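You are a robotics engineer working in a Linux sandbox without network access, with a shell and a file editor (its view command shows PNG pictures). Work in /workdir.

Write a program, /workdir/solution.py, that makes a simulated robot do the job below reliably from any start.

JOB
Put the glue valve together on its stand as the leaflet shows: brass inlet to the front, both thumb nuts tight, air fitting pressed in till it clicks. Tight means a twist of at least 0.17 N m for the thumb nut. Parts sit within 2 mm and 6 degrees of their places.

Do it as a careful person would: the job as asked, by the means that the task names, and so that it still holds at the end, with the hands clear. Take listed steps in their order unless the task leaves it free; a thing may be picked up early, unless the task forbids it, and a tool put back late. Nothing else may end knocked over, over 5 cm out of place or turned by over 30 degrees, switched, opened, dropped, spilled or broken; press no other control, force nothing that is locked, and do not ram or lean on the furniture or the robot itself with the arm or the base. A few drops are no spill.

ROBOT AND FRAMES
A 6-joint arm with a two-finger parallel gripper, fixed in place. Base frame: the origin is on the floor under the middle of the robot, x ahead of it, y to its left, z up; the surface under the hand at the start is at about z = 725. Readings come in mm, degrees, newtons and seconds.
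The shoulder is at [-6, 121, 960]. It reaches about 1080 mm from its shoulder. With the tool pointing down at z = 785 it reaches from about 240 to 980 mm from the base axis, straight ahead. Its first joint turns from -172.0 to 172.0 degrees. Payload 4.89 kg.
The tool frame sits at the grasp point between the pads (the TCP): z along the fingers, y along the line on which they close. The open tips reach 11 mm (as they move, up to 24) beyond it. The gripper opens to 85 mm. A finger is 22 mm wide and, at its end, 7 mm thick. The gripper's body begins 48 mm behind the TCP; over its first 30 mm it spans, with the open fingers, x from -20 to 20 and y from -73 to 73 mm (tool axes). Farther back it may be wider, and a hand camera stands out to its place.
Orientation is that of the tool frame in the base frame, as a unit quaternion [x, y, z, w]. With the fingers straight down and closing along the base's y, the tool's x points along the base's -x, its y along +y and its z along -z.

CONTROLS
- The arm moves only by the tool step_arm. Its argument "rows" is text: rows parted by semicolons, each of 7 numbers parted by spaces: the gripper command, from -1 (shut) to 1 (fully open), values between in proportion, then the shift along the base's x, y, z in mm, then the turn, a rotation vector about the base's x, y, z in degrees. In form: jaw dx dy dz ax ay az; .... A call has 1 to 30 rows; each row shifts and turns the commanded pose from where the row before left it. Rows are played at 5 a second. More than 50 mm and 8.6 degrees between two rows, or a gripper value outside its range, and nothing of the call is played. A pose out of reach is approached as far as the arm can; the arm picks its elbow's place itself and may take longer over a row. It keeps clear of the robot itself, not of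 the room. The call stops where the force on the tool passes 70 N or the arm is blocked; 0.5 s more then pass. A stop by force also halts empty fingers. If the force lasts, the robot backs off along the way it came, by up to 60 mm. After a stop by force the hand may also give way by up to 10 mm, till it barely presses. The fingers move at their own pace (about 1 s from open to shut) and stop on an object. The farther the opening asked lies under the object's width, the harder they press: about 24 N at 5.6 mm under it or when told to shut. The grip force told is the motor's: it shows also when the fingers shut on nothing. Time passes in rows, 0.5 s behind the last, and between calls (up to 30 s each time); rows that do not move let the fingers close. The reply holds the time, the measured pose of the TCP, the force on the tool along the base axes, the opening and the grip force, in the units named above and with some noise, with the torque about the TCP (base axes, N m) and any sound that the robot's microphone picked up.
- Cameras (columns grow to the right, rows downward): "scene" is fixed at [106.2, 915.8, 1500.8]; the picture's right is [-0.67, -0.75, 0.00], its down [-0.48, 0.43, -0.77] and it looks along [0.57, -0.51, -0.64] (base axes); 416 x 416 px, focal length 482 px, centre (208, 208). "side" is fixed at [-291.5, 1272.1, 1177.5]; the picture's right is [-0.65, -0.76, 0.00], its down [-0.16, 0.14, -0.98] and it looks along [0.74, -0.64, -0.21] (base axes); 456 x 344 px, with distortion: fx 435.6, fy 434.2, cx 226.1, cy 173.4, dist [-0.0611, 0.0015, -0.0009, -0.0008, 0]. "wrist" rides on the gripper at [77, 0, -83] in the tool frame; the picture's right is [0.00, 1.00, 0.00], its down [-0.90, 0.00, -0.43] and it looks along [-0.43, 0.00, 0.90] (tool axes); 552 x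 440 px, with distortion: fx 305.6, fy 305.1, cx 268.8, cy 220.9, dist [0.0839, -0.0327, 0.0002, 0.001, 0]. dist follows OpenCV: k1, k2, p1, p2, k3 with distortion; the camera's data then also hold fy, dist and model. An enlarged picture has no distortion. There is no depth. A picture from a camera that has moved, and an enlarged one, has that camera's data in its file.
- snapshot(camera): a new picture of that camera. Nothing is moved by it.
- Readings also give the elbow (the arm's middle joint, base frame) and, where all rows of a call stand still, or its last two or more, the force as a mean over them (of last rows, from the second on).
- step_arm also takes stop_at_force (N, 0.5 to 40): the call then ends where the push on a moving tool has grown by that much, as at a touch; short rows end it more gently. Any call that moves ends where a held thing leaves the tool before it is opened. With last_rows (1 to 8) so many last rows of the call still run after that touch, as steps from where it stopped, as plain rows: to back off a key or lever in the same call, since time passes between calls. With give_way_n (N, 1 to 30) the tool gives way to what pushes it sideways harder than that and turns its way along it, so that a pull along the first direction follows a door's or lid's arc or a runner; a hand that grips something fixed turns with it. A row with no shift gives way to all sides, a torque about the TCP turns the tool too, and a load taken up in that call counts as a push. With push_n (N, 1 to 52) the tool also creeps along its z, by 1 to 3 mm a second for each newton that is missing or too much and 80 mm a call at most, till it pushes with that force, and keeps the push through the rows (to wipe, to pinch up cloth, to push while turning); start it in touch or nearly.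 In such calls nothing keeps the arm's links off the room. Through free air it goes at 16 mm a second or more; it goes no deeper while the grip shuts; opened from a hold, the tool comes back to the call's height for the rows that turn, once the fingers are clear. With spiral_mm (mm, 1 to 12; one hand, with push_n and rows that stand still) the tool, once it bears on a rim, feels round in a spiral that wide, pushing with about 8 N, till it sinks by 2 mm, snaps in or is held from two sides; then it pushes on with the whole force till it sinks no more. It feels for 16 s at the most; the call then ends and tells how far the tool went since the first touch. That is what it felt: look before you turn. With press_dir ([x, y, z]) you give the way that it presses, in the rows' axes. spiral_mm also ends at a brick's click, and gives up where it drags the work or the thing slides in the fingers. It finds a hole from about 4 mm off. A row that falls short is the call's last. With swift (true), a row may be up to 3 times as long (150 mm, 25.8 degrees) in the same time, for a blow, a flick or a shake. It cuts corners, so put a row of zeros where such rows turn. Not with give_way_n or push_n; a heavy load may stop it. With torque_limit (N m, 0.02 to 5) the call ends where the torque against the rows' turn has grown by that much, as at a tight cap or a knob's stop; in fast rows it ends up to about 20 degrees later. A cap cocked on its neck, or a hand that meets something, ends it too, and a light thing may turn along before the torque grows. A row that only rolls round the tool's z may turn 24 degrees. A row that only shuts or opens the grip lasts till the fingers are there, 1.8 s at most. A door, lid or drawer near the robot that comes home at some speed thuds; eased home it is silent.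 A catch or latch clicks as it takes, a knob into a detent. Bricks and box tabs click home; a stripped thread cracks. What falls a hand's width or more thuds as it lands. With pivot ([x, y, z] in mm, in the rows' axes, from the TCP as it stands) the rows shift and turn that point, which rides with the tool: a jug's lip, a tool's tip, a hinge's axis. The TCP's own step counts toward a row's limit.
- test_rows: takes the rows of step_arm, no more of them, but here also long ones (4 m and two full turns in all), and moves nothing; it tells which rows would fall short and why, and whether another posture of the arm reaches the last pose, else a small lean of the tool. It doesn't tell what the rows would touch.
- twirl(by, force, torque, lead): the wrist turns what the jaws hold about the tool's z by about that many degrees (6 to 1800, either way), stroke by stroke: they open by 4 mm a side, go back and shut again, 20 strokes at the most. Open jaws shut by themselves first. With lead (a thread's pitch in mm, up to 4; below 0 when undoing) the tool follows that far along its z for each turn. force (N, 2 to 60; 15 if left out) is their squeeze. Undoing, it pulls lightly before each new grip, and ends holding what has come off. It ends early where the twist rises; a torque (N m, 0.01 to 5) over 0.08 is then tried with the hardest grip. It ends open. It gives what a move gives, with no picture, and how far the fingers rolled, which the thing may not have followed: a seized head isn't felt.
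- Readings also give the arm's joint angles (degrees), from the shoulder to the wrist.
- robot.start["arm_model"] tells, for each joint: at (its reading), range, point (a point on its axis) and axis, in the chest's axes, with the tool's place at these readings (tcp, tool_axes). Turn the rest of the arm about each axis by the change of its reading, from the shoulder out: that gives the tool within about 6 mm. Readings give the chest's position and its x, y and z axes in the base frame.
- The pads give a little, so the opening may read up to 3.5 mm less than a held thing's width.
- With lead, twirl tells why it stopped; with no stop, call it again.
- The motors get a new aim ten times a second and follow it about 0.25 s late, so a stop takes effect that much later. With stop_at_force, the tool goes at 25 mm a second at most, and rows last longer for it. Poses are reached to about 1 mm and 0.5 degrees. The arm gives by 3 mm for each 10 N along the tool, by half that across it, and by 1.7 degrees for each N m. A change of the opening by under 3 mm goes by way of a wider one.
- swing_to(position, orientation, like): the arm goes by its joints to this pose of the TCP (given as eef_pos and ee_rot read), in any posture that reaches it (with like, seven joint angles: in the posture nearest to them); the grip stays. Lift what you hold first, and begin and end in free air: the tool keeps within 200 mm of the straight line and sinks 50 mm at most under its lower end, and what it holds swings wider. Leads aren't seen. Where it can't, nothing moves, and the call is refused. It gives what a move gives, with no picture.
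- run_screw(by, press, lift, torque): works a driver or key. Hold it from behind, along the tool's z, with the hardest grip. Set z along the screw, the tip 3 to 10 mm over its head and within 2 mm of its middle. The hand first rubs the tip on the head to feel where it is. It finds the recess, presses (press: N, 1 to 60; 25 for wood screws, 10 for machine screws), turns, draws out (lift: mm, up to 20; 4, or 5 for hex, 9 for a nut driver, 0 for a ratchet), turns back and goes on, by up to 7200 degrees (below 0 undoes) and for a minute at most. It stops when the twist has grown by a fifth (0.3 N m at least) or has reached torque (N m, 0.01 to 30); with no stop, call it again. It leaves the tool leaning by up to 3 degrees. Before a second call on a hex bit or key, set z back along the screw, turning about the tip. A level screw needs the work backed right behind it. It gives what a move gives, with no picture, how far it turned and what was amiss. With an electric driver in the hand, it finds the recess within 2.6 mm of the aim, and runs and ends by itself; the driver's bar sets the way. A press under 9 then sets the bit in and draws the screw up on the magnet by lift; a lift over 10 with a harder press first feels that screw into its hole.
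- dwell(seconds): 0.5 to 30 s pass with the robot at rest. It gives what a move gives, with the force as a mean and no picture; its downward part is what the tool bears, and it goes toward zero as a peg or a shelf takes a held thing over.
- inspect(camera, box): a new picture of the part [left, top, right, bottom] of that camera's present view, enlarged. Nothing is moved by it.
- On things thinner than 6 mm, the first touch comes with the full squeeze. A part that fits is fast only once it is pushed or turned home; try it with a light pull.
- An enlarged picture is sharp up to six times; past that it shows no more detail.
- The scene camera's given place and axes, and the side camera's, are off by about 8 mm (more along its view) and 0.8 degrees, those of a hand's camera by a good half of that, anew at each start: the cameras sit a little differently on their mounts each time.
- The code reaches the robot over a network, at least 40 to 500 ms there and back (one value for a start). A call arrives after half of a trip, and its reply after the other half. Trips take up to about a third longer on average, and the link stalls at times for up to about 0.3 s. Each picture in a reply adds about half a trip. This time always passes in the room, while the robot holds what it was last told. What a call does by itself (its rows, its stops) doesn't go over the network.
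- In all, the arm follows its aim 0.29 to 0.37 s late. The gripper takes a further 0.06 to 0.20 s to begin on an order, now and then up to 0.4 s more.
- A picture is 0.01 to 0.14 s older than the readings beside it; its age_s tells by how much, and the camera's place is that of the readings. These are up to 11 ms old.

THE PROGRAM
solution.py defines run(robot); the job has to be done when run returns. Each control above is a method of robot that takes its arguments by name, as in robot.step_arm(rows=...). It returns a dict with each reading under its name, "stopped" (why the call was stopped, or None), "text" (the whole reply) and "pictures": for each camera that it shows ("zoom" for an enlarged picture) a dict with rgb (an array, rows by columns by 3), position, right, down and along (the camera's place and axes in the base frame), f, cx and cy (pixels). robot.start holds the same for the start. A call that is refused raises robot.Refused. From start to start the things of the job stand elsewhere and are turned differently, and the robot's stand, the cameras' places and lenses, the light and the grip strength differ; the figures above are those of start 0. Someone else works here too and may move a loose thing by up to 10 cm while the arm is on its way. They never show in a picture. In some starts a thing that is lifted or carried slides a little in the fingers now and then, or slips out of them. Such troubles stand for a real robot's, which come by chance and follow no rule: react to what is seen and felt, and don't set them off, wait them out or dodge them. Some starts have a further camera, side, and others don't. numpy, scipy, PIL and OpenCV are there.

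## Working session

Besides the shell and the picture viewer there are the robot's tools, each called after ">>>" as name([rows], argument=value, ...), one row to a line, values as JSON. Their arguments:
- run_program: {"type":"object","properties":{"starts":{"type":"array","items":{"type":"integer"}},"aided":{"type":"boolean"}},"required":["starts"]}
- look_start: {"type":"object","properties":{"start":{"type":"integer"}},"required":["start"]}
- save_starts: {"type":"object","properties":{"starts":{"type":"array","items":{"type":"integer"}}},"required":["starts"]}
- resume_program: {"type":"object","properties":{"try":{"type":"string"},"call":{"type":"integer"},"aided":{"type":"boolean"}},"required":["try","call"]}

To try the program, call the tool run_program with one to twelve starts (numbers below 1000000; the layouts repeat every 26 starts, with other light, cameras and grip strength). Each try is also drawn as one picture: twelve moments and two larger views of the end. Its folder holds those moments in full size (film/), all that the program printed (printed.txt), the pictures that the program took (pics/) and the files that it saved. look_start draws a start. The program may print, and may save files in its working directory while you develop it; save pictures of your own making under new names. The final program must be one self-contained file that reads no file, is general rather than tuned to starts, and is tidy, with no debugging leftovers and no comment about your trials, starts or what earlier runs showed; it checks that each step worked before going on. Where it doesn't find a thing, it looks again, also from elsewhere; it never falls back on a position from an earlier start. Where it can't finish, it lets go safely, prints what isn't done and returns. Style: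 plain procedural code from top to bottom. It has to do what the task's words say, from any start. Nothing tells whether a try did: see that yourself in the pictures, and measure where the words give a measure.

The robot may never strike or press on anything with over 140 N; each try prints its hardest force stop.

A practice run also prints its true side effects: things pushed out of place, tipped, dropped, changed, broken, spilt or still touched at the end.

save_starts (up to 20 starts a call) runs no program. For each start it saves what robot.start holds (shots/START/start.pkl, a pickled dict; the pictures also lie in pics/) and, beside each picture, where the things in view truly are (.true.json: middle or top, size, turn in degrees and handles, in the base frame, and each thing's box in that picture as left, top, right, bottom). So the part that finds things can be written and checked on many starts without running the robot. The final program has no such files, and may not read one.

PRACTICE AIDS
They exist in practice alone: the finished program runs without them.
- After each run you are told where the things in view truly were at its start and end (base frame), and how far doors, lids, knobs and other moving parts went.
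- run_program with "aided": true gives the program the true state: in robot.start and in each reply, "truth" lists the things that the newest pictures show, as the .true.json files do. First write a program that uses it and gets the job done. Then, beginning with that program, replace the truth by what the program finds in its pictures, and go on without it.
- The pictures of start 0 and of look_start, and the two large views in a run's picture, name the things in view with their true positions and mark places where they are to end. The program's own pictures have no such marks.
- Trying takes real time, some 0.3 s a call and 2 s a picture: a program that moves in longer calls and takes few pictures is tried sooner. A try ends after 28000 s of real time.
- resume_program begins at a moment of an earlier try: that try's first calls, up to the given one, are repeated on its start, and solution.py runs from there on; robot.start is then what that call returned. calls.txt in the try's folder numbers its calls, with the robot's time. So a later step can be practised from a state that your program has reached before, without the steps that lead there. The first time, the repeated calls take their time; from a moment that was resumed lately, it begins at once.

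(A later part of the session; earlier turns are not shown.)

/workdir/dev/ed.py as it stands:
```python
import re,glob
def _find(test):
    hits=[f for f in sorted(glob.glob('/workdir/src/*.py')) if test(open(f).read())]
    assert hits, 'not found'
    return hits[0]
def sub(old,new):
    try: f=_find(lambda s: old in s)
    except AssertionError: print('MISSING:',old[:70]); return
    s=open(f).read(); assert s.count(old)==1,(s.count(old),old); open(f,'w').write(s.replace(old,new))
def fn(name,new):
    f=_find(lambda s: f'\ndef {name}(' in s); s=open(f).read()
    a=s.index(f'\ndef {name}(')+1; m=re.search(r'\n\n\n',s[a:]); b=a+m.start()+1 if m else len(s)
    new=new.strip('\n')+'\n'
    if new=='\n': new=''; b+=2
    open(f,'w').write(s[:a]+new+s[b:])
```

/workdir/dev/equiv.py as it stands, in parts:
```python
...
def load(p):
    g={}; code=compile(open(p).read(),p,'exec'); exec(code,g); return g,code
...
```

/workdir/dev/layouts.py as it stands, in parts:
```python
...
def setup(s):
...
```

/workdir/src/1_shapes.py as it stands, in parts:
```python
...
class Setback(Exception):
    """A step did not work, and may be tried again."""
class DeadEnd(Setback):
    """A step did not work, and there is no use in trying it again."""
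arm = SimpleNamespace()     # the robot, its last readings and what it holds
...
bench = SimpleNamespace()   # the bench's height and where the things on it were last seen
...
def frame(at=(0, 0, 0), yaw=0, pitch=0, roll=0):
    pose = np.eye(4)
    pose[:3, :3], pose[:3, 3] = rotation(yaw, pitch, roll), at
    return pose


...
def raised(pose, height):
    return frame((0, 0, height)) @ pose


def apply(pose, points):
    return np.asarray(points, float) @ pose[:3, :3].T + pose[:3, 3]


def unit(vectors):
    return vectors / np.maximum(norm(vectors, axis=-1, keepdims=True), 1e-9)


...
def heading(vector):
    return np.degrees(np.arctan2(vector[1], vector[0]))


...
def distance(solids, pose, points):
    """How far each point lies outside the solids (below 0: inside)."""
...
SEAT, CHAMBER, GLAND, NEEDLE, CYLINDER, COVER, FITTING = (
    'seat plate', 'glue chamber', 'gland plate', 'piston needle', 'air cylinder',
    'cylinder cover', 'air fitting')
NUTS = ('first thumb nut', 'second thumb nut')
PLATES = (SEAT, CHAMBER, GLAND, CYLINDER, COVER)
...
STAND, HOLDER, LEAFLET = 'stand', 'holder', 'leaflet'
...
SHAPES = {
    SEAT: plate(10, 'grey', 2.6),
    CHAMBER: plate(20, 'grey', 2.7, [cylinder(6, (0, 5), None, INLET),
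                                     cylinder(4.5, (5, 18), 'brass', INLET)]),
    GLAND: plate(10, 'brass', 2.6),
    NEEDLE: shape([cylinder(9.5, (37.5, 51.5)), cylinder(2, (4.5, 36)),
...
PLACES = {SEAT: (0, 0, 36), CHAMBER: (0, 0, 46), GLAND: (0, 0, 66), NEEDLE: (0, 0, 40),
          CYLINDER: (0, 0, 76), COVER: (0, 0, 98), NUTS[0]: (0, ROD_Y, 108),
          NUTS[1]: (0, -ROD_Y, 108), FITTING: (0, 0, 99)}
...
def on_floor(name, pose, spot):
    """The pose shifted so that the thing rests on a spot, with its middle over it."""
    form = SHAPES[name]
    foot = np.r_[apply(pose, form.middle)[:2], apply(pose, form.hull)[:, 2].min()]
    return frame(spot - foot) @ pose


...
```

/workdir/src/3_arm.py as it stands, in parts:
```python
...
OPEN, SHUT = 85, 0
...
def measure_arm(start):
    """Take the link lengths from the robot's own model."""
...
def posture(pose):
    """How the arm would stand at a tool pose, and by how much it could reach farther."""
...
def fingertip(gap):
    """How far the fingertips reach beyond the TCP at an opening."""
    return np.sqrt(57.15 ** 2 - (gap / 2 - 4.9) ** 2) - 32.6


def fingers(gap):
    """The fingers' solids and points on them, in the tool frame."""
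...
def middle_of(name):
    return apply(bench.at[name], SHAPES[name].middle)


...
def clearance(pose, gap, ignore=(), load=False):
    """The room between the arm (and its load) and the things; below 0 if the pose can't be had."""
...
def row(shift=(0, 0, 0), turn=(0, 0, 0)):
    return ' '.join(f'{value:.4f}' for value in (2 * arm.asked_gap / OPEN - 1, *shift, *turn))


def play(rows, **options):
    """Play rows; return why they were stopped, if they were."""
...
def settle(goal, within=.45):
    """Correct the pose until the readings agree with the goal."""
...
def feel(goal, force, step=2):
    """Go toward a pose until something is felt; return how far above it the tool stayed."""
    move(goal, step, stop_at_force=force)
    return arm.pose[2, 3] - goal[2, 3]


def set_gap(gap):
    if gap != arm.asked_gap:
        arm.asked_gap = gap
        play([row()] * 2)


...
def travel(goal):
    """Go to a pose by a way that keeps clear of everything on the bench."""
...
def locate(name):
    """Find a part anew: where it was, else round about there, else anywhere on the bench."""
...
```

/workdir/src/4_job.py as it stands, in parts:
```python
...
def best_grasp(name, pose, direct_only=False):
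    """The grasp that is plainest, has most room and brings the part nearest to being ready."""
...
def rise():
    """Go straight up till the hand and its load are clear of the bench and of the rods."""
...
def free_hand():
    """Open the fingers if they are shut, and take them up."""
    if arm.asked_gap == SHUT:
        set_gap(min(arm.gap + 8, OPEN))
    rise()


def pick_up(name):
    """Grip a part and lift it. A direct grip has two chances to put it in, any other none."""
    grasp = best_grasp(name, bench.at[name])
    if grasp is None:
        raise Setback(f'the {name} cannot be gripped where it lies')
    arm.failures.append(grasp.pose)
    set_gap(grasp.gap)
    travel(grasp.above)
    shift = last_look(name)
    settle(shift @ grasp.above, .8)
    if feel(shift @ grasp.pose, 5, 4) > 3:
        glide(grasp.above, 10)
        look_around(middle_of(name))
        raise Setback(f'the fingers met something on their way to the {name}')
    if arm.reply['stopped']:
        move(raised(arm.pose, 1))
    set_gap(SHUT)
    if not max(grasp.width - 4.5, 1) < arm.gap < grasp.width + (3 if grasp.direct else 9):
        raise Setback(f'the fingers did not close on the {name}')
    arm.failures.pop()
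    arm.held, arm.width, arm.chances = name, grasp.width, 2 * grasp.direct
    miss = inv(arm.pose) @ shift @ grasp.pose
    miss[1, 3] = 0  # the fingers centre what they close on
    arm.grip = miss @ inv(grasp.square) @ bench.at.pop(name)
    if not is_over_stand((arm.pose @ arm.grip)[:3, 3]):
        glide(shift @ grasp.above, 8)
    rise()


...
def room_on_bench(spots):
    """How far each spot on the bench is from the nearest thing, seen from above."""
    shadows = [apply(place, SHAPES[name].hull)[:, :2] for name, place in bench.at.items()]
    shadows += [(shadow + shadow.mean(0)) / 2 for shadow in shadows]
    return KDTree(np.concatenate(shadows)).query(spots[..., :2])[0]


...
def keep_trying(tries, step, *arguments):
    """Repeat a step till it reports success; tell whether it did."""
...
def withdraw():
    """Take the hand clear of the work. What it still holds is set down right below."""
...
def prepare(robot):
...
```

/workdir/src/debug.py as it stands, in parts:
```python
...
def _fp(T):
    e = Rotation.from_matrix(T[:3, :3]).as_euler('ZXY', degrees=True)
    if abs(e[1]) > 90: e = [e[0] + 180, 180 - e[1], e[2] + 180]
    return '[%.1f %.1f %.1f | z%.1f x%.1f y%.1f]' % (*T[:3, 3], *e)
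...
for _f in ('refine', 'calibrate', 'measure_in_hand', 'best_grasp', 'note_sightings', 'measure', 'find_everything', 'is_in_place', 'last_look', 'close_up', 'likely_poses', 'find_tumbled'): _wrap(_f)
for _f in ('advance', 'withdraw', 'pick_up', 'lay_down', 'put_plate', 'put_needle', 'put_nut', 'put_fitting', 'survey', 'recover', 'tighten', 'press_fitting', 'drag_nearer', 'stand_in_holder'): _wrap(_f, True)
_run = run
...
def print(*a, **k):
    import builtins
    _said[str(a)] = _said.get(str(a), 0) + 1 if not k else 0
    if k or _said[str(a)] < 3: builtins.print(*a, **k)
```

```bash
cd /workdir && cat > dev/mc3.py <<'EOF'
__name__='x'
exec(open('/workdir/dev/layouts.py').read())
tot=bad=0
for s in range(26):
    setup(s)
    if LEAFLET not in bench.at: bench.at[LEAFLET]=bench.at[STAND]@frame((178,0,0))
    for n in (*PLATES,NEEDLE,*NUTS):
        if n not in bench.at: continue
        P=bench.at[n]; R=norm((middle_of(n)-arm.shoulder)[:2])
        if R<950: continue
        txt=f'{s} {n} {R:.0f} |'; k=0
        for a in range(0,360,30):
          for d in (60,90):
            Q=frame(frame(yaw=a)[:3,0]*d)@P; bench.at.pop(n)
            if room_on_bench(apply(Q,SHAPES[n].hull)).min()>15 and distance(SHAPES[LEAFLET].solids,bench.at[LEAFLET],apply(Q,SHAPES[n].hull)).min()>10:
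                bench.at[n]=Q; tot+=1; k+=1
                r=norm((middle_of(n)-arm.shoulder)[:2])
                if r>1000 and best_grasp(n,Q) is None:
                    bad+=1; txt+=f' {r:.0f}/{norm((apply(Q,SHAPES[n].hull)-arm.shoulder)[:,:2],axis=1).min():.0f}'
            bench.at[n]=P
        print(txt,'of',k,flush=True)
print(bad,tot)
EOF
timeout 560 python dev/mc3.py; grep -h "has moved" runs/0[4-6]*/printed.txt | sort | uniq -c; ls -d runs/0[4-6]* | wc -l
```

```text
0 glue chamber 1017 | 1062/1025 1085/1049 1076/1038 1105/1067 1074/1036 1103/1064 1079/1040 of 18
1 gland plate 984 | of 24
2 gland plate 963 | of 21
3 gland plate 953 | of 19
4 glue chamber 965 | of 16
4 gland plate 1046 | 1085/1048 1106/1068 1103/1066 1131/1094 1105/1069 1135/1099 1093/1057 1117/1081 1081/1046 of 20
7 glue chamber 1054 | 1096/1053 1119/1075 1111/1068 1141/1097 1112/1069 1141/1098 1097/1055 1119/1077 1071/1029 1081/1039 of 22
10 glue chamber 1015 | 1092/1047 1105/1060 of 19
13 glue chamber 956 | of 7
17 first thumb nut 1037 | 1086/1074 1097/1085 1127/1114 1093/1080 1120/1108 1074/1062 1093/1081 1063/1050 1076/1064 of 23
19 glue chamber 1035 | 1094/1061 1124/1091 1091/1060 1120/1088 1074/1043 1094/1064 of 14
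22 glue chamber 983 | 1061/1035 of 14
23 glue chamber 984 | of 19
44 236
      4 Setback: the air cylinder has moved.
      3 Setback: the cylinder cover has moved.
      3 Setback: the first thumb nut has moved.
      3 Setback: the gland plate has moved.
      9 Setback: the glue chamber has moved.
      3 Setback: the piston needle has moved.
      9 Setback: the seat plate has moved.
      2 Setback: the second thumb nut has moved.
121
```

```bash
cd /workdir && cat build.sh; ls src; cat > /tmp/e.py <<'EOF'
exec(open('/workdir/dev/ed.py').read())
sub('''def pick_up(name):
''','''def draw_nearer(name):
    """Lay the shut fingertips on a part's near end, and slide it toward the robot."""
    hull = apply(bench.at[name], SHAPES[name].hull)
    top = hull[hull[:, 2] > hull[:, 2].max() - 1]
    near_end = top[norm(top - arm.shoulder, axis=1).argmin()]
    inward = unit((arm.shoulder - near_end) * (1, 1, 0))
    for inset, tilt, yaw in product((12, 9, 6, 4, 3), (45, 52, 58), (0, -8, 8, -16, 16)):
        touch = frame(near_end + inset * unit(top.mean(0) - near_end), heading(inward) + yaw)
        pose = touch @ frame(pitch=180 + tilt) @ frame((11, 0, -fingertip(SHUT)))
        if all(clearance(raised(pose, height), SHUT, [name]) > 2 for height in (-3, 15)):
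            break
    else:
        raise DeadEnd(f'the {name} lies out of reach')
    set_gap(SHUT)
    travel(raised(pose, 15))
    settle(raised(pose, 8), .8)
    feel(raised(pose, -3), 2, 1)
    play([row(2 * inward)] * 25, push_n=3, press_dir=[0, 0, -1])
    rise()


def pick_up(name):
''')
sub('''    if grasp is None:
        raise Setback(f'the {name} cannot be gripped where it lies')
''','''    if grasp is None:
        if posture(frame(middle_of(name), pitch=180)).spare < -20:
            draw_nearer(name)
        raise Setback(f'the {name} could not be gripped where it lay')
''')
sub("'drag_nearer'","'draw_nearer'")
EOF
python /tmp/e.py
cat > dev/far.py <<'EOF'
__name__='x'
exec(open('/workdir/dev/layouts.py').read())
setup(7); measure_arm(pickle.load(open('shots/729255/start.pkl','rb')))
n=CHAMBER; bench.at[n]=on_floor(n,frame(yaw=173+90),np.r_[882,766,725.])
name=n
hull = apply(bench.at[name], SHAPES[name].hull)
top = hull[hull[:, 2] > hull[:, 2].max() - 1]
near_end = top[norm(top - arm.shoulder, axis=1).argmin()]
inward = unit((arm.shoulder - near_end) * (1, 1, 0)); print(near_end, norm((near_end-arm.shoulder)[:2]), posture(frame(middle_of(name), pitch=180)).spare)
for inset, tilt in product((6, 3,0), (45, 52, 58,64)):
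    o=[]
    for yaw in (0, -4,4,-8, 8, -16, 16):
        touch = frame(near_end + inset * unit(top.mean(0) - near_end), heading(inward) + yaw)
        pose = touch @ frame(pitch=180 + tilt) @ frame((11, 0, -fingertip(SHUT)))
        s=posture(raised(pose,-3)); o.append((yaw,round(s.spare,1),round(s.roll),round(clearance(raised(pose,-3),0,[n]))))
    print(inset,tilt,[tuple(map(float,x)) for x in o], apply(pose,fingers(0)[1])[:,2].min())
EOF
python dev/far.py
```

```text
#!/bin/bash
# build.sh [debug [trial.py]]
cd /workdir; cat src/[0-9]*.py > solution.py
[ -n "$1" ] && cat src/debug.py >> solution.py
[ -n "$2" ] && cat $2 >> solution.py
python3 -c "compile(open('solution.py').read(),'s','exec')"; wc -l solution.py
1_shapes.py
2_vision.py
3_arm.py
4_job.py
debug.py
[844.04004249 744.46564125 745.        ] 1081.0375562860652 -200.52151244262916
6 45 [(0.0, -1.0, 174.0, -1.0), (-4.0, -1.0, 177.0, -1.0), (4.0, -1.0, 170.0, -1.0), (-8.0, -1.0, -179.0, -1.0), (8.0, -15.5, 167.0, -1.0), (-16.0, -1.0, -173.0, -1.0), (16.0, -19.2, 160.0, -1.0)] 745.0
6 52 [(0.0, -1.0, 174.0, -1.0), (-4.0, -1.0, 178.0, -1.0), (4.0, -1.0, 171.0, -1.0), (-8.0, -1.0, -179.0, -1.0), (8.0, -1.0, 168.0, -1.0), (-16.0, -1.0, -173.0, -1.0), (16.0, -10.3, 162.0, -1.0)] 745.0
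6 58 [(0.0, -1.0, 175.0, -1.0), (-4.0, -1.0, 178.0, -1.0), (4.0, -1.0, 172.0, -1.0), (-8.0, -1.0, -179.0, -1.0), (8.0, -1.0, 170.0, -1.0), (-16.0, -1.0, -174.0, -1.0), (16.0, -7.3, 164.0, -1.0)] 745.0
6 64 [(0.0, -1.0, 176.0, -1.0), (-4.0, -1.0, 178.0, -1.0), (4.0, -1.0, 174.0, -1.0), (-8.0, -1.0, -180.0, -1.0), (8.0, -1.0, 171.0, -1.0), (-16.0, -1.0, -175.0, -1.0), (16.0, -8.8, 166.0, -1.0)] 745.0
3 45 [(0.0, -1.0, 174.0, -1.0), (-4.0, -1.0, 177.0, -1.0), (4.0, -1.0, 170.0, -1.0), (-8.0, -1.0, -179.0, -1.0), (8.0, -12.8, 167.0, -1.0), (-16.0, -1.0, -172.0, -1.0), (16.0, -16.5, 160.0, -1.0)] 745.0
3 52 [(0.0, -1.0, 175.0, -1.0), (-4.0, -1.0, 178.0, -1.0), (4.0, -1.0, 171.0, -1.0), (-8.0, -1.0, -179.0, -1.0), (8.0, -1.0, 168.0, -1.0), (-16.0, -1.0, -173.0, -1.0), (16.0, -7.5, 162.0, -1.0)] 745.0
3 58 [(0.0, -1.0, 175.0, -1.0), (-4.0, -1.0, 178.0, -1.0), (4.0, -1.0, 172.0, -1.0), (-8.0, -1.0, -179.0, -1.0), (8.0, -1.0, 170.0, -1.0), (-16.0, -1.0, -174.0, -1.0), (16.0, -4.6, 164.0, -1.0)] 745.0
3 64 [(0.0, -1.0, 176.0, -1.0), (-4.0, -1.0, 178.0, -1.0), (4.0, -1.0, 174.0, -1.0), (-8.0, -1.0, -180.0, -1.0), (8.0, -1.0, 171.0, -1.0), (-16.0, -1.0, -175.0, -1.0), (16.0, -6.0, 166.0, -1.0)] 745.0
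0 45 [(0.0, -1.0, 174.0, -1.0), (-4.0, -1.0, 177.0, -1.0), (4.0, -1.0, 170.0, -1.0), (-8.0, -1.0, -179.0, -1.0), (8.0, -10.0, 167.0, -1.0), (-16.0, -1.0, -172.0, -1.0), (16.0, -13.7, 160.0, -1.0)] 745.0
0 52 [(0.0, -1.0, 175.0, -1.0), (-4.0, -1.0, 178.0, -1.0), (4.0, -1.0, 171.0, -1.0), (-8.0, -1.0, -179.0, -1.0), (8.0, -1.0, 168.0, -1.0), (-16.0, -1.0, -173.0, -1.0), (16.0, -4.8, 162.0, -1.0)] 745.0
0 58 [(0.0, -1.0, 175.0, -1.0), (-4.0, -1.0, 178.0, -1.0), (4.0, -1.0, 172.0, -1.0), (-8.0, -1.0, -179.0, -1.0), (8.0, -1.0, 170.0, -1.0), (-16.0, -1.0, -174.0, -1.0), (16.0, -1.8, 164.0, -1.0)] 745.0
0 64 [(0.0, -1.0, 176.0, -1.0), (-4.0, -1.0, 178.0, -1.0), (4.0, -1.0, 174.0, -1.0), (-8.0, -1.0, -180.0, -1.0), (8.0, -1.0, 171.0, -1.0), (-16.0, -1.0, -175.0, -1.0), (16.0, -3.3, 166.0, -1.0)] 745.0
```

```bash
cd /workdir && python - <<'EOF'
s=open('dev/far.py').read()
s=s[:s.index('for inset')]+'''
for inset, tilt in product((6, 3), (52, 57,62)):
  for yaw in (-3,0,3):
    o=[]
    for spin in (-165,-170,150,160,90,-90,120):
        hand = frame(yaw=heading(-inward)+yaw, pitch=180 - tilt) @ frame(yaw=spin)
        tips = apply(hand, fingers(SHUT)[1])
        pose = frame(near_end + inset * unit(top.mean(0) - near_end) - tips[tips[:, 2].argmin()]) @ hand
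        s=posture(raised(pose,-2)); o.append('%d: %.1f r%d c%d'%(spin,s.spare,s.roll,clearance(raised(pose,-2),0,[n])))
    print(inset,tilt,yaw,o)
'''
open('dev/far.py','w').write(s)
EOF
python dev/far.py
```

```text
[844.04004249 744.46564125 745.        ] 1081.0375562860652 -200.52151244262916
6 52 -3 ['-165: -1.0 r-168 c-1', '-170: -1.0 r-173 c-1', '150: -6.6 r146 c-1', '160: -6.4 r156 c-1', '90: -80.2 r86 c-1', '-90: -80.9 r-93 c-1', '120: -80.2 r116 c-1']
6 52 0 ['-165: -1.0 r-170 c-1', '-170: -1.0 r-175 c-1', '150: -5.8 r144 c-1', '160: -5.8 r154 c-1', '90: -80.7 r84 c-1', '-90: -80.7 r-95 c-1', '120: -80.7 r114 c-1']
6 52 3 ['-165: -1.0 r-172 c-1', '-170: -1.0 r-177 c-1', '150: -5.6 r142 c-1', '160: -5.8 r152 c-1', '90: -81.5 r82 c-1', '-90: -80.6 r-97 c-1', '120: -81.4 r112 c-1']
6 57 -3 ['-165: -1.0 r-167 c-1', '-170: -1.0 r-172 c-1', '150: -3.1 r147 c-1', '160: -2.9 r157 c-1', '90: -74.5 r86 c-1', '-90: -75.6 r-92 c-1', '120: -74.4 r116 c-1']
6 57 0 ['-165: -1.0 r-169 c-1', '-170: -1.0 r-174 c-1', '150: -2.3 r145 c-1', '160: -2.3 r155 c-1', '90: -75.0 r84 c-1', '-90: -74.9 r-94 c-1', '120: -74.9 r114 c-1']
6 57 3 ['-165: -1.0 r-171 c-1', '-170: -1.0 r-176 c-1', '150: -2.1 r142 c-1', '160: -2.2 r152 c-1', '90: -75.7 r82 c-1', '-90: -74.9 r-96 c-1', '120: -75.7 r112 c-1']
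6 62 -3 ['-165: -1.0 r-167 c-1', '-170: -1.0 r-172 c-1', '150: -65.0 r146 c-1', '160: -2.3 r157 c-1', '90: -70.7 r87 c-1', '-90: -71.0 r-92 c-1', '120: -70.7 r117 c-1']
6 62 0 ['-165: -1.0 r-169 c-1', '-170: -1.0 r-174 c-1', '150: -66.9 r144 c-1', '160: -1.7 r155 c-1', '90: -71.2 r85 c-1', '-90: -71.1 r-94 c-1', '120: -71.2 r115 c-1']
6 62 3 ['-165: -1.0 r-171 c-1', '-170: -1.0 r-176 c-1', '150: -69.1 r143 c-1', '160: -1.7 r153 c-1', '90: -72.0 r83 c-1', '-90: -71.5 r-95 c-1', '120: -72.0 r113 c-1']
3 52 -3 ['-165: -1.0 r-168 c-1', '-170: -1.0 r-173 c-1', '150: -3.8 r146 c-1', '160: -3.7 r156 c-1', '90: -77.5 r86 c-1', '-90: -78.2 r-93 c-1', '120: -77.4 r116 c-1']
3 52 0 ['-165: -1.0 r-170 c-1', '-170: -1.0 r-175 c-1', '150: -3.1 r144 c-1', '160: -3.1 r154 c-1', '90: -78.0 r84 c-1', '-90: -78.0 r-95 c-1', '120: -77.9 r114 c-1']
3 52 3 ['-165: -1.0 r-172 c-1', '-170: -1.0 r-177 c-1', '150: -2.9 r142 c-1', '160: -3.0 r152 c-1', '90: -78.7 r82 c-1', '-90: -77.9 r-97 c-1', '120: -78.7 r112 c-1']
3 57 -3 ['-165: -1.0 r-167 c-1', '-170: -1.0 r-172 c-1', '150: -0.4 r147 c-1', '160: -0.2 r157 c-1', '90: -71.8 r86 c-1', '-90: -72.9 r-92 c-1', '120: -71.7 r116 c-1']
3 57 0 ['-165: -1.0 r-169 c-1', '-170: -1.0 r-174 c-1', '150: 0.4 r145 c-60', '160: 0.4 r155 c-61', '90: -72.2 r84 c-1', '-90: -72.2 r-94 c-1', '120: -72.2 r114 c-1']
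3 57 3 ['-165: -1.0 r-171 c-1', '-170: -1.0 r-176 c-1', '150: 0.6 r143 c-61', '160: 0.5 r152 c-60', '90: -73.0 r82 c-1', '-90: -72.1 r-96 c-1', '120: -73.0 r112 c-1']
3 62 -3 ['-165: -1.0 r-167 c-1', '-170: -1.0 r-172 c-1', '150: -62.2 r146 c-1', '160: 0.4 r157 c-51', '90: -68.0 r87 c-1', '-90: -68.3 r-92 c-1', '120: -67.9 r117 c-1']
3 62 0 ['-165: -1.0 r-169 c-1', '-170: -1.0 r-174 c-1', '150: -64.1 r144 c-1', '160: 1.0 r155 c-57', '90: -68.5 r85 c-1', '-90: -68.4 r-94 c-1', '120: -68.4 r115 c-1']
3 62 3 ['-165: -1.0 r-171 c-1', '-170: -1.0 r-176 c-1', '150: -66.4 r143 c-1', '160: 1.0 r153 c-54', '90: -69.2 r83 c-1', '-90: -68.8 r-95 c-1', '120: -69.2 r113 c-1']
```

```bash
cd /workdir && cat > /tmp/e.py <<'EOF'
exec(open('/workdir/dev/ed.py').read())
fn('draw_nearer','''
def fingertip_poses(name):
    """Poses at which the shut fingers, leaning outward, touch the top of a part's near end."""
    hull = apply(bench.at[name], SHAPES[name].hull)
    top = hull[hull[:, 2] > hull[:, 2].max() - 1]
    end = top[norm(top - arm.shoulder, axis=1).argmin()]
    for inset, tilt, yaw in product((12, 8, 5, 3), range(30, 58, 3), (0, -12, 12, -24, 24)):
        hand = frame(yaw=heading(end - arm.shoulder) + yaw, pitch=180 - tilt) @ frame(yaw=160)
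        tips = apply(hand, fingers(SHUT)[1])
        pose = frame(end + inset * unit(top.mean(0) - end) - tips[tips[:, 2].argmin()]) @ hand
        if all(clearance(raised(pose, height), SHUT, [name]) > 4 for height in (-2, 15)):
            yield pose


def draw_nearer(name):
    """Slide a part that lies far out toward the robot, with a fingertip."""
    inward = heading(arm.shoulder - middle_of(name))
    for pose in fingertip_poses(name):
        for yaw in (0, -20, 20, -40, 40):
            step = 2 * frame(yaw=inward + yaw)[:3, 0]
            if all(clearance(frame(count * step) @ pose, SHUT, [name]) > 4 for count in (12, 25)):
                set_gap(SHUT)
                travel(raised(pose, 15))
                settle(raised(pose, 8), .8)
                feel(raised(pose, -2), 2, 1)
                play([row(step)] * 25, push_n=3, press_dir=[0, 0, -1])
                return
    raise DeadEnd(f'the {name} lies out of reach')
''')
EOF
python /tmp/e.py
python - <<'EOF'
s=open('/workdir/dev/mc3.py').read()
s=s.replace("tot=bad=0","""tot=bad=ok=0
set_gap=travel=settle=feel=play=lambda *a,**k: None
arm.asked_gap=0
def can(n):
    global ok
    try: draw_nearer(n); ok+=1; return '+'
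    except DeadEnd: return '-'""").replace("min():.0f}'","min():.0f}'+can(n)").replace("print(bad,tot)","print(ok,bad,tot)").replace("R<950","R<980")
open('/workdir/dev/mc3.py','w').write(s)
EOF
time timeout 570 python dev/mc3.py
```

```text
0 glue chamber 1017 | 1062/1025- 1085/1049- 1076/1038+ 1105/1067- 1074/1036+ 1103/1064- 1079/1040+ of 18
1 gland plate 984 | of 24
4 gland plate 1046 | 1085/1048+ 1106/1068+ 1103/1066+ 1131/1094- 1105/1069+ 1135/1099- 1093/1057+ 1117/1081- 1081/1046+ of 20
7 glue chamber 1054 | 1096/1053- 1119/1075- 1111/1068- 1141/1097- 1112/1069+ 1141/1098- 1097/1055+ 1119/1077+ 1071/1029+ 1081/1039+ of 22
10 glue chamber 1015 | 1092/1047+ 1105/1060+ of 19
17 first thumb nut 1037 | 1086/1074- 1097/1085- 1127/1114- 1093/1080- 1120/1108- 1074/1062+ 1093/1081- 1063/1050+ 1076/1064- of 23
19 glue chamber 1035 | 1094/1061- 1124/1091- 1091/1060- 1120/1088- 1074/1043+ 1094/1064+ of 14
22 glue chamber 983 | 1061/1035+ of 14
23 glue chamber 984 | of 19
21 44 173
real	0m49.807s
user	0m49.875s
sys	0m0.072s
```

```bash
cd /workdir && cat > dev/t5.py <<'EOF'


def _trial(robot):
    global product
    prepare(robot); keep_trying(3, find_everything)
    name = max((n for n in PLACES if n in bench.at), key=lambda n: norm(middle_of(n) - arm.shoulder))
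    plain = product
    for insets in ((3,), (12,)):
        product = lambda *a, **k: plain(*((insets,) + a[1:] if isinstance(a[0], tuple) and a[0] == (12, 8, 5, 3) else a), **k)
        try:
            free_hand(); locate(name); a = middle_of(name)
            draw_nearer(name)
            free_hand(); locate(name); b = middle_of(name)
            print(name, insets, 'radius', norm((a - arm.shoulder)[:2]).round(), '->', norm((b - arm.shoulder)[:2]).round(), _fp(bench.at[name]))
        except Setback as e: print('SETBACK', e)
    withdraw()
EOF
./build.sh debug dev/t5.py
```

```text
1771 solution.py
```

>>> run_program(starts=[0,4,7,10,17,19], aided=true)

```text
start 0: the program ran to its end; ended at 249 s after 148 calls; force stops 0; side effects: none; picture: runs/065_start0/film.png
truly, at the start (base frame, mm): seat plate middle [651.0, 517.0, 730.0], turned 46.0 degrees; glue chamber middle [816.0, 680.0, 735.0], turned 109.0 degrees; gland plate middle [744.0, 506.0, 730.0], turned 89.0 degrees; air cylinder middle [543.0, 177.0, 736.0], turned -99.0 degrees; cylinder cover middle [550.0, 462.0, 730.0], turned 153.0 degrees; piston needle middle [775.0, 354.0, 734.0], turned -109.0 degrees; thumb nut middle [638.0, 665.0, 733.0], turned -37.0 degrees; thumb nut middle [475.0, 475.0, 733.0], turned -33.0 degrees; air fitting middle [710.0, 250.0, 774.0], turned 0.0 degrees
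truly, at the end (base frame, mm): seat plate middle [651.0, 517.0, 730.0], turned 46.0 degrees; glue chamber middle [786.0, 762.0, 735.0], turned 112.0 degrees; gland plate middle [744.0, 506.0, 730.0], turned 89.0 degrees; air cylinder middle [543.0, 177.0, 736.0], turned -99.0 degrees; cylinder cover middle [550.0, 462.0, 730.0], turned 153.0 degrees; piston needle middle [775.0, 354.0, 734.0], turned -109.0 degrees; thumb nut middle [638.0, 665.0, 733.0], turned -37.0 degrees; thumb nut middle [475.0, 475.0, 733.0], turned -33.0 degrees; air fitting middle [710.0, 250.0, 774.0], turned 0.0 degrees; leaflet middle [938.0, 393.0, 858.0], turned -89.0 degrees
glue chamber (3,) radius 1017.0 -> 1053.0 [777.8 759.3 725.0 | z-158.0 x-0.0 y0.0]
glue chamber (12,) radius 1053.0 -> 1053.0 [777.5 759.1 725.0 | z-158.0 x-0.0 y0.0]

start 4: the program ran to its end; ended at 238 s after 145 calls; force stops 0; side effects: none; picture: runs/065_start4/film.png
truly, at the start (base frame, mm): seat plate middle [592.0, 549.0, 730.0], turned 119.0 degrees; glue chamber middle [751.0, 674.0, 735.0], turned 81.0 degrees; gland plate middle [727.0, 806.0, 730.0], turned 0.0 degrees; air cylinder middle [762.0, 110.0, 736.0], turned 170.0 degrees; cylinder cover middle [609.0, 431.0, 730.0], turned -44.0 degrees; piston needle middle [832.0, 251.0, 734.0], turned 45.0 degrees; thumb nut middle [625.0, 676.0, 733.0], turned 21.0 degrees; thumb nut middle [730.0, 543.0, 733.0], turned -36.0 degrees; air fitting middle [810.0, 300.0, 774.0], turned 0.0 degrees
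truly, at the end (base frame, mm): seat plate middle [592.0, 549.0, 730.0], turned 119.0 degrees; glue chamber middle [751.0, 674.0, 735.0], turned 81.0 degrees; gland plate middle [727.0, 806.0, 730.0], turned 0.0 degrees; air cylinder middle [762.0, 110.0, 736.0], turned 170.0 degrees; cylinder cover middle [609.0, 431.0, 730.0], turned -44.0 degrees; piston needle middle [832.0, 251.0, 734.0], turned 45.0 degrees; thumb nut middle [625.0, 676.0, 733.0], turned 21.0 degrees; thumb nut middle [730.0, 543.0, 733.0], turned -36.0 degrees; air fitting middle [810.0, 300.0, 774.0], turned 0.0 degrees; leaflet middle [959.0, 566.0, 858.0], turned -80.0 degrees
gland plate (3,) radius 1046.0 -> 1046.0 [726.7 806.3 725.0 | z89.8 x-0.0 y-0.0]
gland plate (12,) radius 1046.0 -> 1046.0 [726.6 806.2 725.0 | z89.7 x-0.0 y0.0]

start 7: the program ran to its end; ended at 241 s after 148 calls; force stops 0; side effects: none; picture: runs/065_start7/film.png
truly, at the start (base frame, mm): seat plate middle [547.0, 302.0, 730.0], turned -3.0 degrees; glue chamber middle [799.0, 751.0, 735.0], turned 173.0 degrees; gland plate middle [793.0, 584.0, 730.0], turned 53.0 degrees; air cylinder middle [829.0, 283.0, 736.0], turned 91.0 degrees; cylinder cover middle [592.0, 433.0, 730.0], turned -139.0 degrees; piston needle middle [821.0, 496.0, 734.0], turned 166.0 degrees; thumb nut middle [599.0, 662.0, 733.0], turned -3.0 degrees; thumb nut middle [663.0, 617.0, 733.0], turned -146.0 degrees; air fitting middle [760.0, 300.0, 774.0], turned 0.0 degrees
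truly, at the end (base frame, mm): seat plate middle [547.0, 302.0, 730.0], turned -3.0 degrees; glue chamber middle [743.0, 818.0, 735.0], turned -179.0 degrees; gland plate middle [793.0, 584.0, 730.0], turned 53.0 degrees; air cylinder middle [829.0, 283.0, 736.0], turned 91.0 degrees; cylinder cover middle [592.0, 433.0, 730.0], turned -139.0 degrees; piston needle middle [821.0, 496.0, 734.0], turned 166.0 degrees; thumb nut middle [599.0, 662.0, 733.0], turned -3.0 degrees; thumb nut middle [663.0, 617.0, 733.0], turned -146.0 degrees; air fitting middle [760.0, 300.0, 774.0], turned 0.0 degrees; leaflet middle [993.0, 489.0, 858.0], turned -90.0 degrees
glue chamber (3,) radius 1054.0 -> 1066.0 [743.6 809.5 724.8 | z-88.6 x0.0 y-0.0]
glue chamber (12,) radius 1066.0 -> 1066.0 [743.6 809.2 724.8 | z-88.7 x0.0 y0.0]

start 10: the program ran to its end; ended at 257 s after 138 calls; force stops 0; side effects: none; picture: runs/065_start10/film.png
truly, at the start (base frame, mm): seat plate middle [829.0, 394.0, 730.0], turned -13.0 degrees; glue chamber middle [921.0, 537.0, 735.0], turned 57.0 degrees; gland plate middle [534.0, 430.0, 730.0], turned 72.0 degrees; air cylinder middle [666.0, -74.0, 736.0], turned -31.0 degrees; cylinder cover middle [655.0, 106.0, 730.0], turned 80.0 degrees; piston needle middle [793.0, 323.0, 734.0], turned -6.0 degrees; thumb nut middle [744.0, 530.0, 733.0], turned 36.0 degrees; thumb nut middle [821.0, 481.0, 733.0], turned 3.0 degrees; air fitting middle [860.0, 100.0, 774.0], turned 0.0 degrees
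truly, at the end (base frame, mm): seat plate middle [829.0, 394.0, 730.0], turned -13.0 degrees; glue chamber middle [921.0, 537.0, 735.0], turned 57.0 degrees; gland plate middle [534.0, 430.0, 730.0], turned 72.0 degrees; air cylinder middle [666.0, -74.0, 736.0], turned -31.0 degrees; cylinder cover middle [655.0, 106.0, 730.0], turned 80.0 degrees; piston needle middle [793.0, 323.0, 734.0], turned -6.0 degrees; thumb nut middle [744.0, 530.0, 733.0], turned 36.0 degrees; thumb nut middle [821.0, 481.0, 733.0], turned 3.0 degrees; air fitting middle [860.0, 100.0, 774.0], turned 0.0 degrees; leaflet middle [1047.0, 186.0, 858.0], turned -78.0 degrees
glue chamber (3,) radius 1015.0 -> 1015.0 [913.4 542.5 724.9 | z147.3 x-0.0 y0.0]
glue chamber (12,) radius 1015.0 -> 1015.0 [913.4 542.6 724.9 | z147.4 x-0.0 y0.0]

start 17: the program ran to its end; ended at 345 s after 162 calls; force stops 0; side effects: none; picture: runs/065_start17/film.png
truly, at the start (base frame, mm): seat plate middle [658.0, 322.0, 730.0], turned -85.0 degrees; glue chamber middle [918.0, 376.0, 735.0], turned 137.0 degrees; gland plate middle [666.0, 499.0, 730.0], turned 41.0 degrees; air cylinder middle [921.0, 186.0, 736.0], turned 50.0 degrees; cylinder cover middle [708.0, 155.0, 730.0], turned 167.0 degrees; piston needle middle [816.0, 468.0, 751.0], turned 158.0 degrees; thumb nut middle [893.0, 618.0, 733.0], turned 177.0 degrees; thumb nut middle [679.0, 580.0, 733.0], turned 122.0 degrees; air fitting middle [860.0, 250.0, 774.0], turned 0.0 degrees
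truly, at the end (base frame, mm): seat plate middle [658.0, 322.0, 730.0], turned -85.0 degrees; glue chamber middle [918.0, 376.0, 735.0], turned 137.0 degrees; gland plate middle [666.0, 499.0, 730.0], turned 41.0 degrees; air cylinder middle [921.0, 186.0, 736.0], turned 50.0 degrees; cylinder cover middle [708.0, 155.0, 730.0], turned 167.0 degrees; piston needle middle [816.0, 468.0, 751.0], turned 158.0 degrees; thumb nut middle [888.0, 616.0, 735.0], turned 176.0 degrees; thumb nut middle [679.0, 580.0, 733.0], turned 122.0 degrees; air fitting middle [860.0, 250.0, 774.0], turned 0.0 degrees; leaflet middle [1091.0, 403.0, 858.0], turned -89.0 degrees
second thumb nut (3,) radius 1037.0 -> 1038.0 [893.9 618.3 724.9 | z-20.3 x0.0 y-0.0]
second thumb nut (12,) radius 1038.0 -> 1031.0 [892.0 617.4 729.1 | z78.1 x-33.4 y-20.8]

start 19: the program ran to its end; ended at 244 s after 143 calls; force stops 0; side effects: none; picture: runs/065_start19/film.png
truly, at the start (base frame, mm): seat plate middle [825.0, 326.0, 730.0], turned -3.0 degrees; glue chamber middle [857.0, 660.0, 735.0], turned 141.0 degrees; gland plate middle [751.0, 562.0, 730.0], turned -32.0 degrees; air cylinder middle [568.0, 215.0, 736.0], turned 67.0 degrees; cylinder cover middle [562.0, 419.0, 730.0], turned -72.0 degrees; piston needle middle [671.0, 338.0, 740.0], turned 112.0 degrees; thumb nut middle [553.0, 625.0, 733.0], turned -11.0 degrees; thumb nut middle [675.0, 635.0, 733.0], turned -30.0 degrees; air fitting middle [760.0, 250.0, 774.0], turned 0.0 degrees
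truly, at the end (base frame, mm): seat plate middle [825.0, 326.0, 730.0], turned -3.0 degrees; glue chamber middle [857.0, 660.0, 735.0], turned 141.0 degrees; gland plate middle [751.0, 562.0, 730.0], turned -32.0 degrees; air cylinder middle [568.0, 215.0, 736.0], turned 67.0 degrees; cylinder cover middle [562.0, 419.0, 730.0], turned -72.0 degrees; piston needle middle [671.0, 338.0, 740.0], turned 112.0 degrees; thumb nut middle [553.0, 625.0, 733.0], turned -11.0 degrees; thumb nut middle [675.0, 635.0, 733.0], turned -30.0 degrees; air fitting middle [760.0, 250.0, 774.0], turned 0.0 degrees; leaflet middle [989.0, 390.0, 858.0], turned -90.0 degrees
glue chamber (3,) radius 1035.0 -> 1035.0 [851.5 652.7 724.8 | z-128.8 x0.0 y0.0]
glue chamber (12,) radius 1035.0 -> 1035.0 [851.5 652.6 724.8 | z-128.8 x0.0 y0.0]
```

```bash
cd /workdir && for s in 19 4; do grep -A14 "> draw_nearer" runs/065_start$s/log.txt | cut -c1-260; echo; done
```

```text
> draw_nearer (glue chamber) #104 cpu28
      #105 step_ 2x d[0. 0. 0.]  -> [844.6, 559.9, 817.0] F[0.2, -0.3, 0.1] T[0.02, 0.0, 0.0] gap0.1 g23.0  mean force: [0.02, -0.06, -0.16]
      #106 step_ 8x d[-28.7  99.  -30.1]  -> [814.9, 658.8, 785.9] F[-0.4, -0.3, 1.2] T[-0.02, 0.0, 0.02] gap0.1 g22.9  
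      #107 step_ 2x d[ 1.   0.1 -6. ]  -> [816.8, 659.3, 779.8] F[0.0, -0.6, 0.4] T[-0.01, -0.02, 0.0] gap0.1 g23.0  
      #108 step_ 2x d[-0.9 -0.4  0.1]  -> [815.9, 658.7, 780.7] F[0.0, -0.1, 0.2] T[0.01, -0.01, 0.03] gap0.1 g22.2  
      #109 step_ 11x d[  0.    0.2 -10.8] {'stop_at_force': 2} -> [815.2, 658.4, 771.4] F[0.6, 0.6, 1.1] T[-0.02, 0.0, 0.02] gap0.1 g22.0 STOP  stopped in row 11: force
      #110 step_ 25x d[-38.5 -31.9   0. ] {'push_n': 3, 'press_dir': [0, 0, -1]} -> [778.4, 626.4, 751.2] F[0.9, 2.8, 4.2] T[0.05, -0.05, 0.0] gap0.1 g23.1  
      #111 step_ 2x d[0. 0. 0.]  -> [778.3, 626.0, 751.4] F[2.1, 1.1, 3.4] T[0.03, -0.04, -0.01] gap8.0 g0.1  mean force: [2.06, 1.12, 3.33]
      #112 step_ 4x d[ 0.   0.  39.4]  -> [777.8, 626.3, 788.2] F[-0.3, 0.6, -0.2] T[-0.02, 0.0, -0.03] gap8.0 g0.0  
      #113 step_ 2x d[0. 0. 0.]  -> [777.9, 626.3, 788.1] F[0.2, -0.2, -0.3] T[-0.03, -0.01, 0.03] gap84.9 g0.1  mean force: [-0.13, 0.11, 0.26]
      #114 step_ 4x d[ 48.2 -40.8  45.5]  -> [824.5, 585.4, 834.1] F[0.2, 0.3, -0.6] T[0.0, -0.02, 0.02] gap84.9 g0.1  
      #115 step_ 1x d[0. 0. 0.]  -> [824.3, 585.5, 834.1] F[0.6, -1.0, 0.9] T[-0.01, -0.02, 0.03] gap84.9 g0.2  mean force: [0.19, 0.04, -0.22]
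    refine o2 #116 glue chamber 1 (0.90,[851.5 652.8 724.8 | z-128.8 x-0.0 y0.0]) moved 0.1
      #117 step_ 30x d[-44.8  59.2 -13.2]  -> [781.0, 646.4, 822.5] F[-0.3, 0.8, 0.8] T[-0.01, -0.01, -0.04] gap84.9 g0.0  
      #118 step_ 15x d[-20.9  27.6  -6.2]  -> [760.3, 672.9, 816.7] F[0.5, -0.1, 0.3] T[0.0, -0.01, 0.05] gap84.9 g0.1  
--
> draw_nearer (glue chamber) #127 cpu29
      #128 step_ 2x d[0. 0. 0.]  -> [842.8, 561.5, 816.0] F[-0.3, -0.5, 0.2] T[0.02, 0.0, 0.02] gap0.0 g22.5  mean force: [-0.18, 0.05, -0.12]
      #129 step_ 8x d[-18.2  95.5 -29.1]  -> [824.4, 658.2, 787.4] F[-0.6, 0.1, 0.2] T[0.01, 0.0, 0.02] gap0.0 g22.7  
      #130 step_ 2x d[ 0.2 -1.2 -7.5]  -> [824.8, 656.4, 779.1] F[-0.6, -0.8, -0.5] T[-0.02, 0.05, 0.03] gap0.0 g22.0  
      #131 step_ 10x d[-0.2  0.6 -9.2] {'stop_at_force': 2} -> [824.9, 656.5, 771.4] F[0.6, -0.4, 0.5] T[0.0, -0.04, 0.01] gap0.0 g22.7 STOP  stopped in row 10: force
      #132 step_ 25x d[-38.5 -31.9   0. ] {'push_n': 3, 'press_dir': [0, 0, -1]} -> [787.7, 624.7, 751.1] F[1.1, 2.1, 3.8] T[0.09, -0.07, 0.02] gap0.0 g22.0  
      #133 step_ 2x d[0. 0. 0.]  -> [787.7, 624.9, 752.5] F[1.0, 0.1, 3.1] T[-0.03, -0.04, 0.03] gap7.4 g0.1  mean force: [0.9, -0.46, 1.83]
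      #134 step_ 4x d[ 0.   0.  38.2]  -> [787.0, 624.8, 786.9] F[0.2, -1.0, 0.1] T[0.0, 0.0, 0.02] gap8.2 g0.1  
      #135 step_ 2x d[0. 0. 0.]  -> [787.3, 625.0, 787.6] F[0.1, -0.1, -0.3] T[-0.01, 0.01, 0.02] gap84.8 g0.0  mean force: [-0.32, -0.14, 0.08]
      #136 step_ 5x d[ 38.7 -39.4  46. ]  -> [826.4, 585.8, 833.9] F[-0.6, 0.2, -0.3] T[0.0, -0.02, 0.0] gap84.8 g0.1  
      #137 step_ 1x d[0. 0. 0.]  -> [826.2, 586.0, 834.0] F[0.4, -0.1, -0.3] T[-0.04, 0.01, 0.01] gap84.8 g0.0  mean force: [-0.06, 0.25, -0.37]
    refine o6 #138 glue chamber 1 (0.90,[851.2 652.9 724.8 | z-128.8 x0.0 y0.0]) moved 0.2
      #139 step_ 30x d[-46.3  58.9 -13.2]  -> [781.2, 645.1, 821.6] F[-0.8, 0.0, 0.7] T[-0.04, -0.01, 0.0] gap84.8 g0.1  
      #140 step_ 15x d[-21.6  27.5  -6.1]  -> [760.2, 672.4, 816.6] F[0.6, -0.4, -0.2] T[0.0, 0.03, -0.06] gap84.8 g0.0  
      #141 step_ 1x d[0. 0. 0.]  -> [760.2, 672.5, 816.7] F[-0.3, 0.0, -1.0] T[0.0, 0.0, -0.02] gap84.8 g0.0  mean force: [-0.41, -0.01, -0.02]

> draw_nearer (gland plate) #106 cpu31
      #107 step_ 2x d[0. 0. 0.]  -> [734.3, 705.9, 811.3] F[-0.1, -0.4, -0.9] T[0.02, 0.05, 0.02] gap0.0 g23.3  mean force: [0.18, 0.01, -0.04]
      #108 step_ 8x d[-40.1  82.7 -34.2]  -> [693.9, 787.9, 777.4] F[0.0, -0.2, -0.3] T[0.01, 0.02, 0.03] gap0.0 g23.6  
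      #109 step_ 2x d[ 0.3  0.7 -7.3]  -> [694.4, 788.7, 769.3] F[0.0, 0.0, 0.4] T[0.01, 0.0, 0.01] gap0.0 g22.6  
      #110 step_ 10x d[-0.2 -0.1 -9.2] {'stop_at_force': 2} -> [693.9, 789.2, 761.5] F[-0.5, 1.0, 2.1] T[0.05, 0.01, 0.03] gap0.0 g23.2  
      #111 step_ 25x d[-31.9 -38.5   0. ] {'push_n': 3, 'press_dir': [0, 0, -1]} -> [662.1, 752.3, 751.6] F[1.5, 3.2, 4.0] T[0.09, -0.04, 0.01] gap0.0 g22.5  
      #112 step_ 2x d[0. 0. 0.]  -> [662.3, 752.1, 752.2] F[0.6, -1.0, 2.4] T[-0.04, -0.02, 0.03] gap7.8 g0.0  mean force: [0.84, -0.32, 1.96]
      #113 step_ 4x d[ 0.   0.  38.8]  -> [661.4, 751.2, 787.7] F[0.0, -0.1, 0.2] T[0.01, -0.01, -0.01] gap7.8 g0.0  
      #114 step_ 2x d[0. 0. 0.]  -> [661.8, 751.3, 788.3] F[0.6, -1.1, 0.1] T[0.01, 0.01, 0.01] gap85.4 g0.0  mean force: [0.06, -0.12, -0.07]
      #115 step_ 5x d[ 46.5 -27.2  40.8]  -> [709.2, 723.5, 829.2] F[-1.0, -1.0, -0.6] T[0.0, -0.01, 0.02] gap85.4 g0.1  
      #116 step_ 1x d[0. 0. 0.]  -> [709.0, 723.7, 829.5] F[-0.9, 0.2, -0.1] T[0.0, 0.01, -0.01] gap85.4 g0.1  mean force: [-0.05, 0.18, 0.08]
    refine o2 #117 gland plate 1 (0.92,[726.6 806.2 725.0 | z89.8 x-0.0 y-0.0]) moved 0.1
      #118 step_ 30x d[-58.1  52.7 -13.7]  -> [651.8, 778.7, 813.9] F[0.3, -0.7, -0.3] T[0.02, -0.03, 0.01] gap85.4 g0.0  
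      #119 step_ 15x d[-27.1  24.6  -6.4]  -> [624.2, 803.2, 806.7] F[0.1, 0.3, -0.2] T[-0.03, 0.0, 0.02] gap85.4 g0.0  
      #120 step_ 1x d[0. 0. 0.]  -> [624.2, 803.3, 806.9] F[0.5, 0.3, -0.5] T[-0.04, -0.02, 0.01] gap85.4 g0.0  mean force: [-0.01, -0.15, -0.08]
--
> draw_nearer (gland plate) #128 cpu32
      #129 step_ 2x d[0. 0. 0.]  -> [734.9, 702.7, 807.9] F[0.0, 0.0, 0.1] T[0.01, -0.01, 0.01] gap0.0 g21.1  mean force: [-0.11, 0.01, 0.05]
      #130 step_ 8x d[-32.5  89.7 -30.8]  -> [702.2, 793.0, 777.5] F[0.1, 0.2, -0.2] T[-0.01, 0.01, 0.01] gap0.0 g20.8  
      #131 step_ 2x d[ 0.2 -0.6 -7.4]  -> [703.1, 790.7, 768.9] F[0.8, -0.6, 0.4] T[0.0, 0.03, 0.0] gap0.0 g20.7  
      #132 step_ 2x d[-0.7  1.7  1.2]  -> [702.5, 793.0, 769.8] F[-0.1, 0.1, -0.5] T[0.03, -0.02, 0.0] gap0.0 g20.9  
      #133 step_ 10x d[-0.1 -0.6 -9.7] {'stop_at_force': 2} -> [701.6, 792.0, 761.4] F[-0.2, 1.0, 0.3] T[0.01, 0.02, 0.03] gap0.0 g21.2 STOP  stopped in row 10: force
      #134 step_ 25x d[-31.9 -38.5   0. ] {'push_n': 3, 'press_dir': [0, 0, -1]} -> [670.1, 755.1, 751.4] F[0.2, 2.1, 1.7] T[0.03, -0.05, -0.01] gap0.0 g21.3  
      #135 step_ 2x d[0. 0. 0.]  -> [670.0, 754.1, 751.7] F[1.6, 1.6, 3.3] T[0.04, -0.06, 0.02] gap8.0 g0.0  mean force: [1.86, 1.57, 3.82]
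      #136 step_ 4x d[ 0.   0.  39.3]  -> [668.3, 753.3, 788.2] F[0.2, -0.9, 1.1] T[-0.01, -0.01, 0.0] gap8.0 g0.1  
      #137 step_ 2x d[0. 0. 0.]  -> [668.4, 753.2, 788.3] F[-0.7, 0.4, 0.1] T[0.04, 0.01, 0.01] gap85.1 g0.1  mean force: [0.03, 0.06, 0.29]
      #138 step_ 5x d[ 40.  -29.3  40.8]  -> [708.6, 726.1, 828.4] F[0.0, -0.3, -0.1] T[-0.03, 0.02, 0.03] gap85.1 g0.0  
      #139 step_ 1x d[0. 0. 0.]  -> [709.4, 725.9, 828.5] F[0.3, 0.3, -0.1] T[0.01, 0.0, 0.01] gap85.1 g0.0  mean force: [0.05, 0.02, 0.23]
    refine o6 #140 gland plate 1 (0.91,[726.7 806.2 725.0 | z89.7 x-0.0 y0.0]) moved 0.6
      #141 step_ 30x d[-58.3  51.2 -13. ]  -> [652.9, 777.1, 817.7] F[1.0, -0.5, -0.9] T[0.0, -0.06, 0.0] gap85.1 g0.2  
      #142 step_ 15x d[-27.2  23.9  -6.1]  -> [626.1, 800.5, 812.7] F[-0.3, 0.4, -0.5] T[-0.01, -0.02, 0.0] gap85.1 g0.0  
```

```bash
cd /workdir && cat > /tmp/e.py <<'EOF'
exec(open('/workdir/dev/ed.py').read())
sub('''                feel(raised(pose, -2), 2, 1)
                play([row(step)] * 25, push_n=3, press_dir=[0, 0, -1])
''','''                feel(raised(pose, -2), 2, 1)
                play([row()] * 5, push_n=12, press_dir=[0, 0, -1])
                for _ in range(8): play([row(step)] * 3, push_n=12, press_dir=[0, 0, -1])
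''')
EOF
python /tmp/e.py; sed -i 's/((3,), (12,))/((12,), (5,))/' dev/t5.py; ./build.sh debug dev/t5.py
```

```text
1772 solution.py
```

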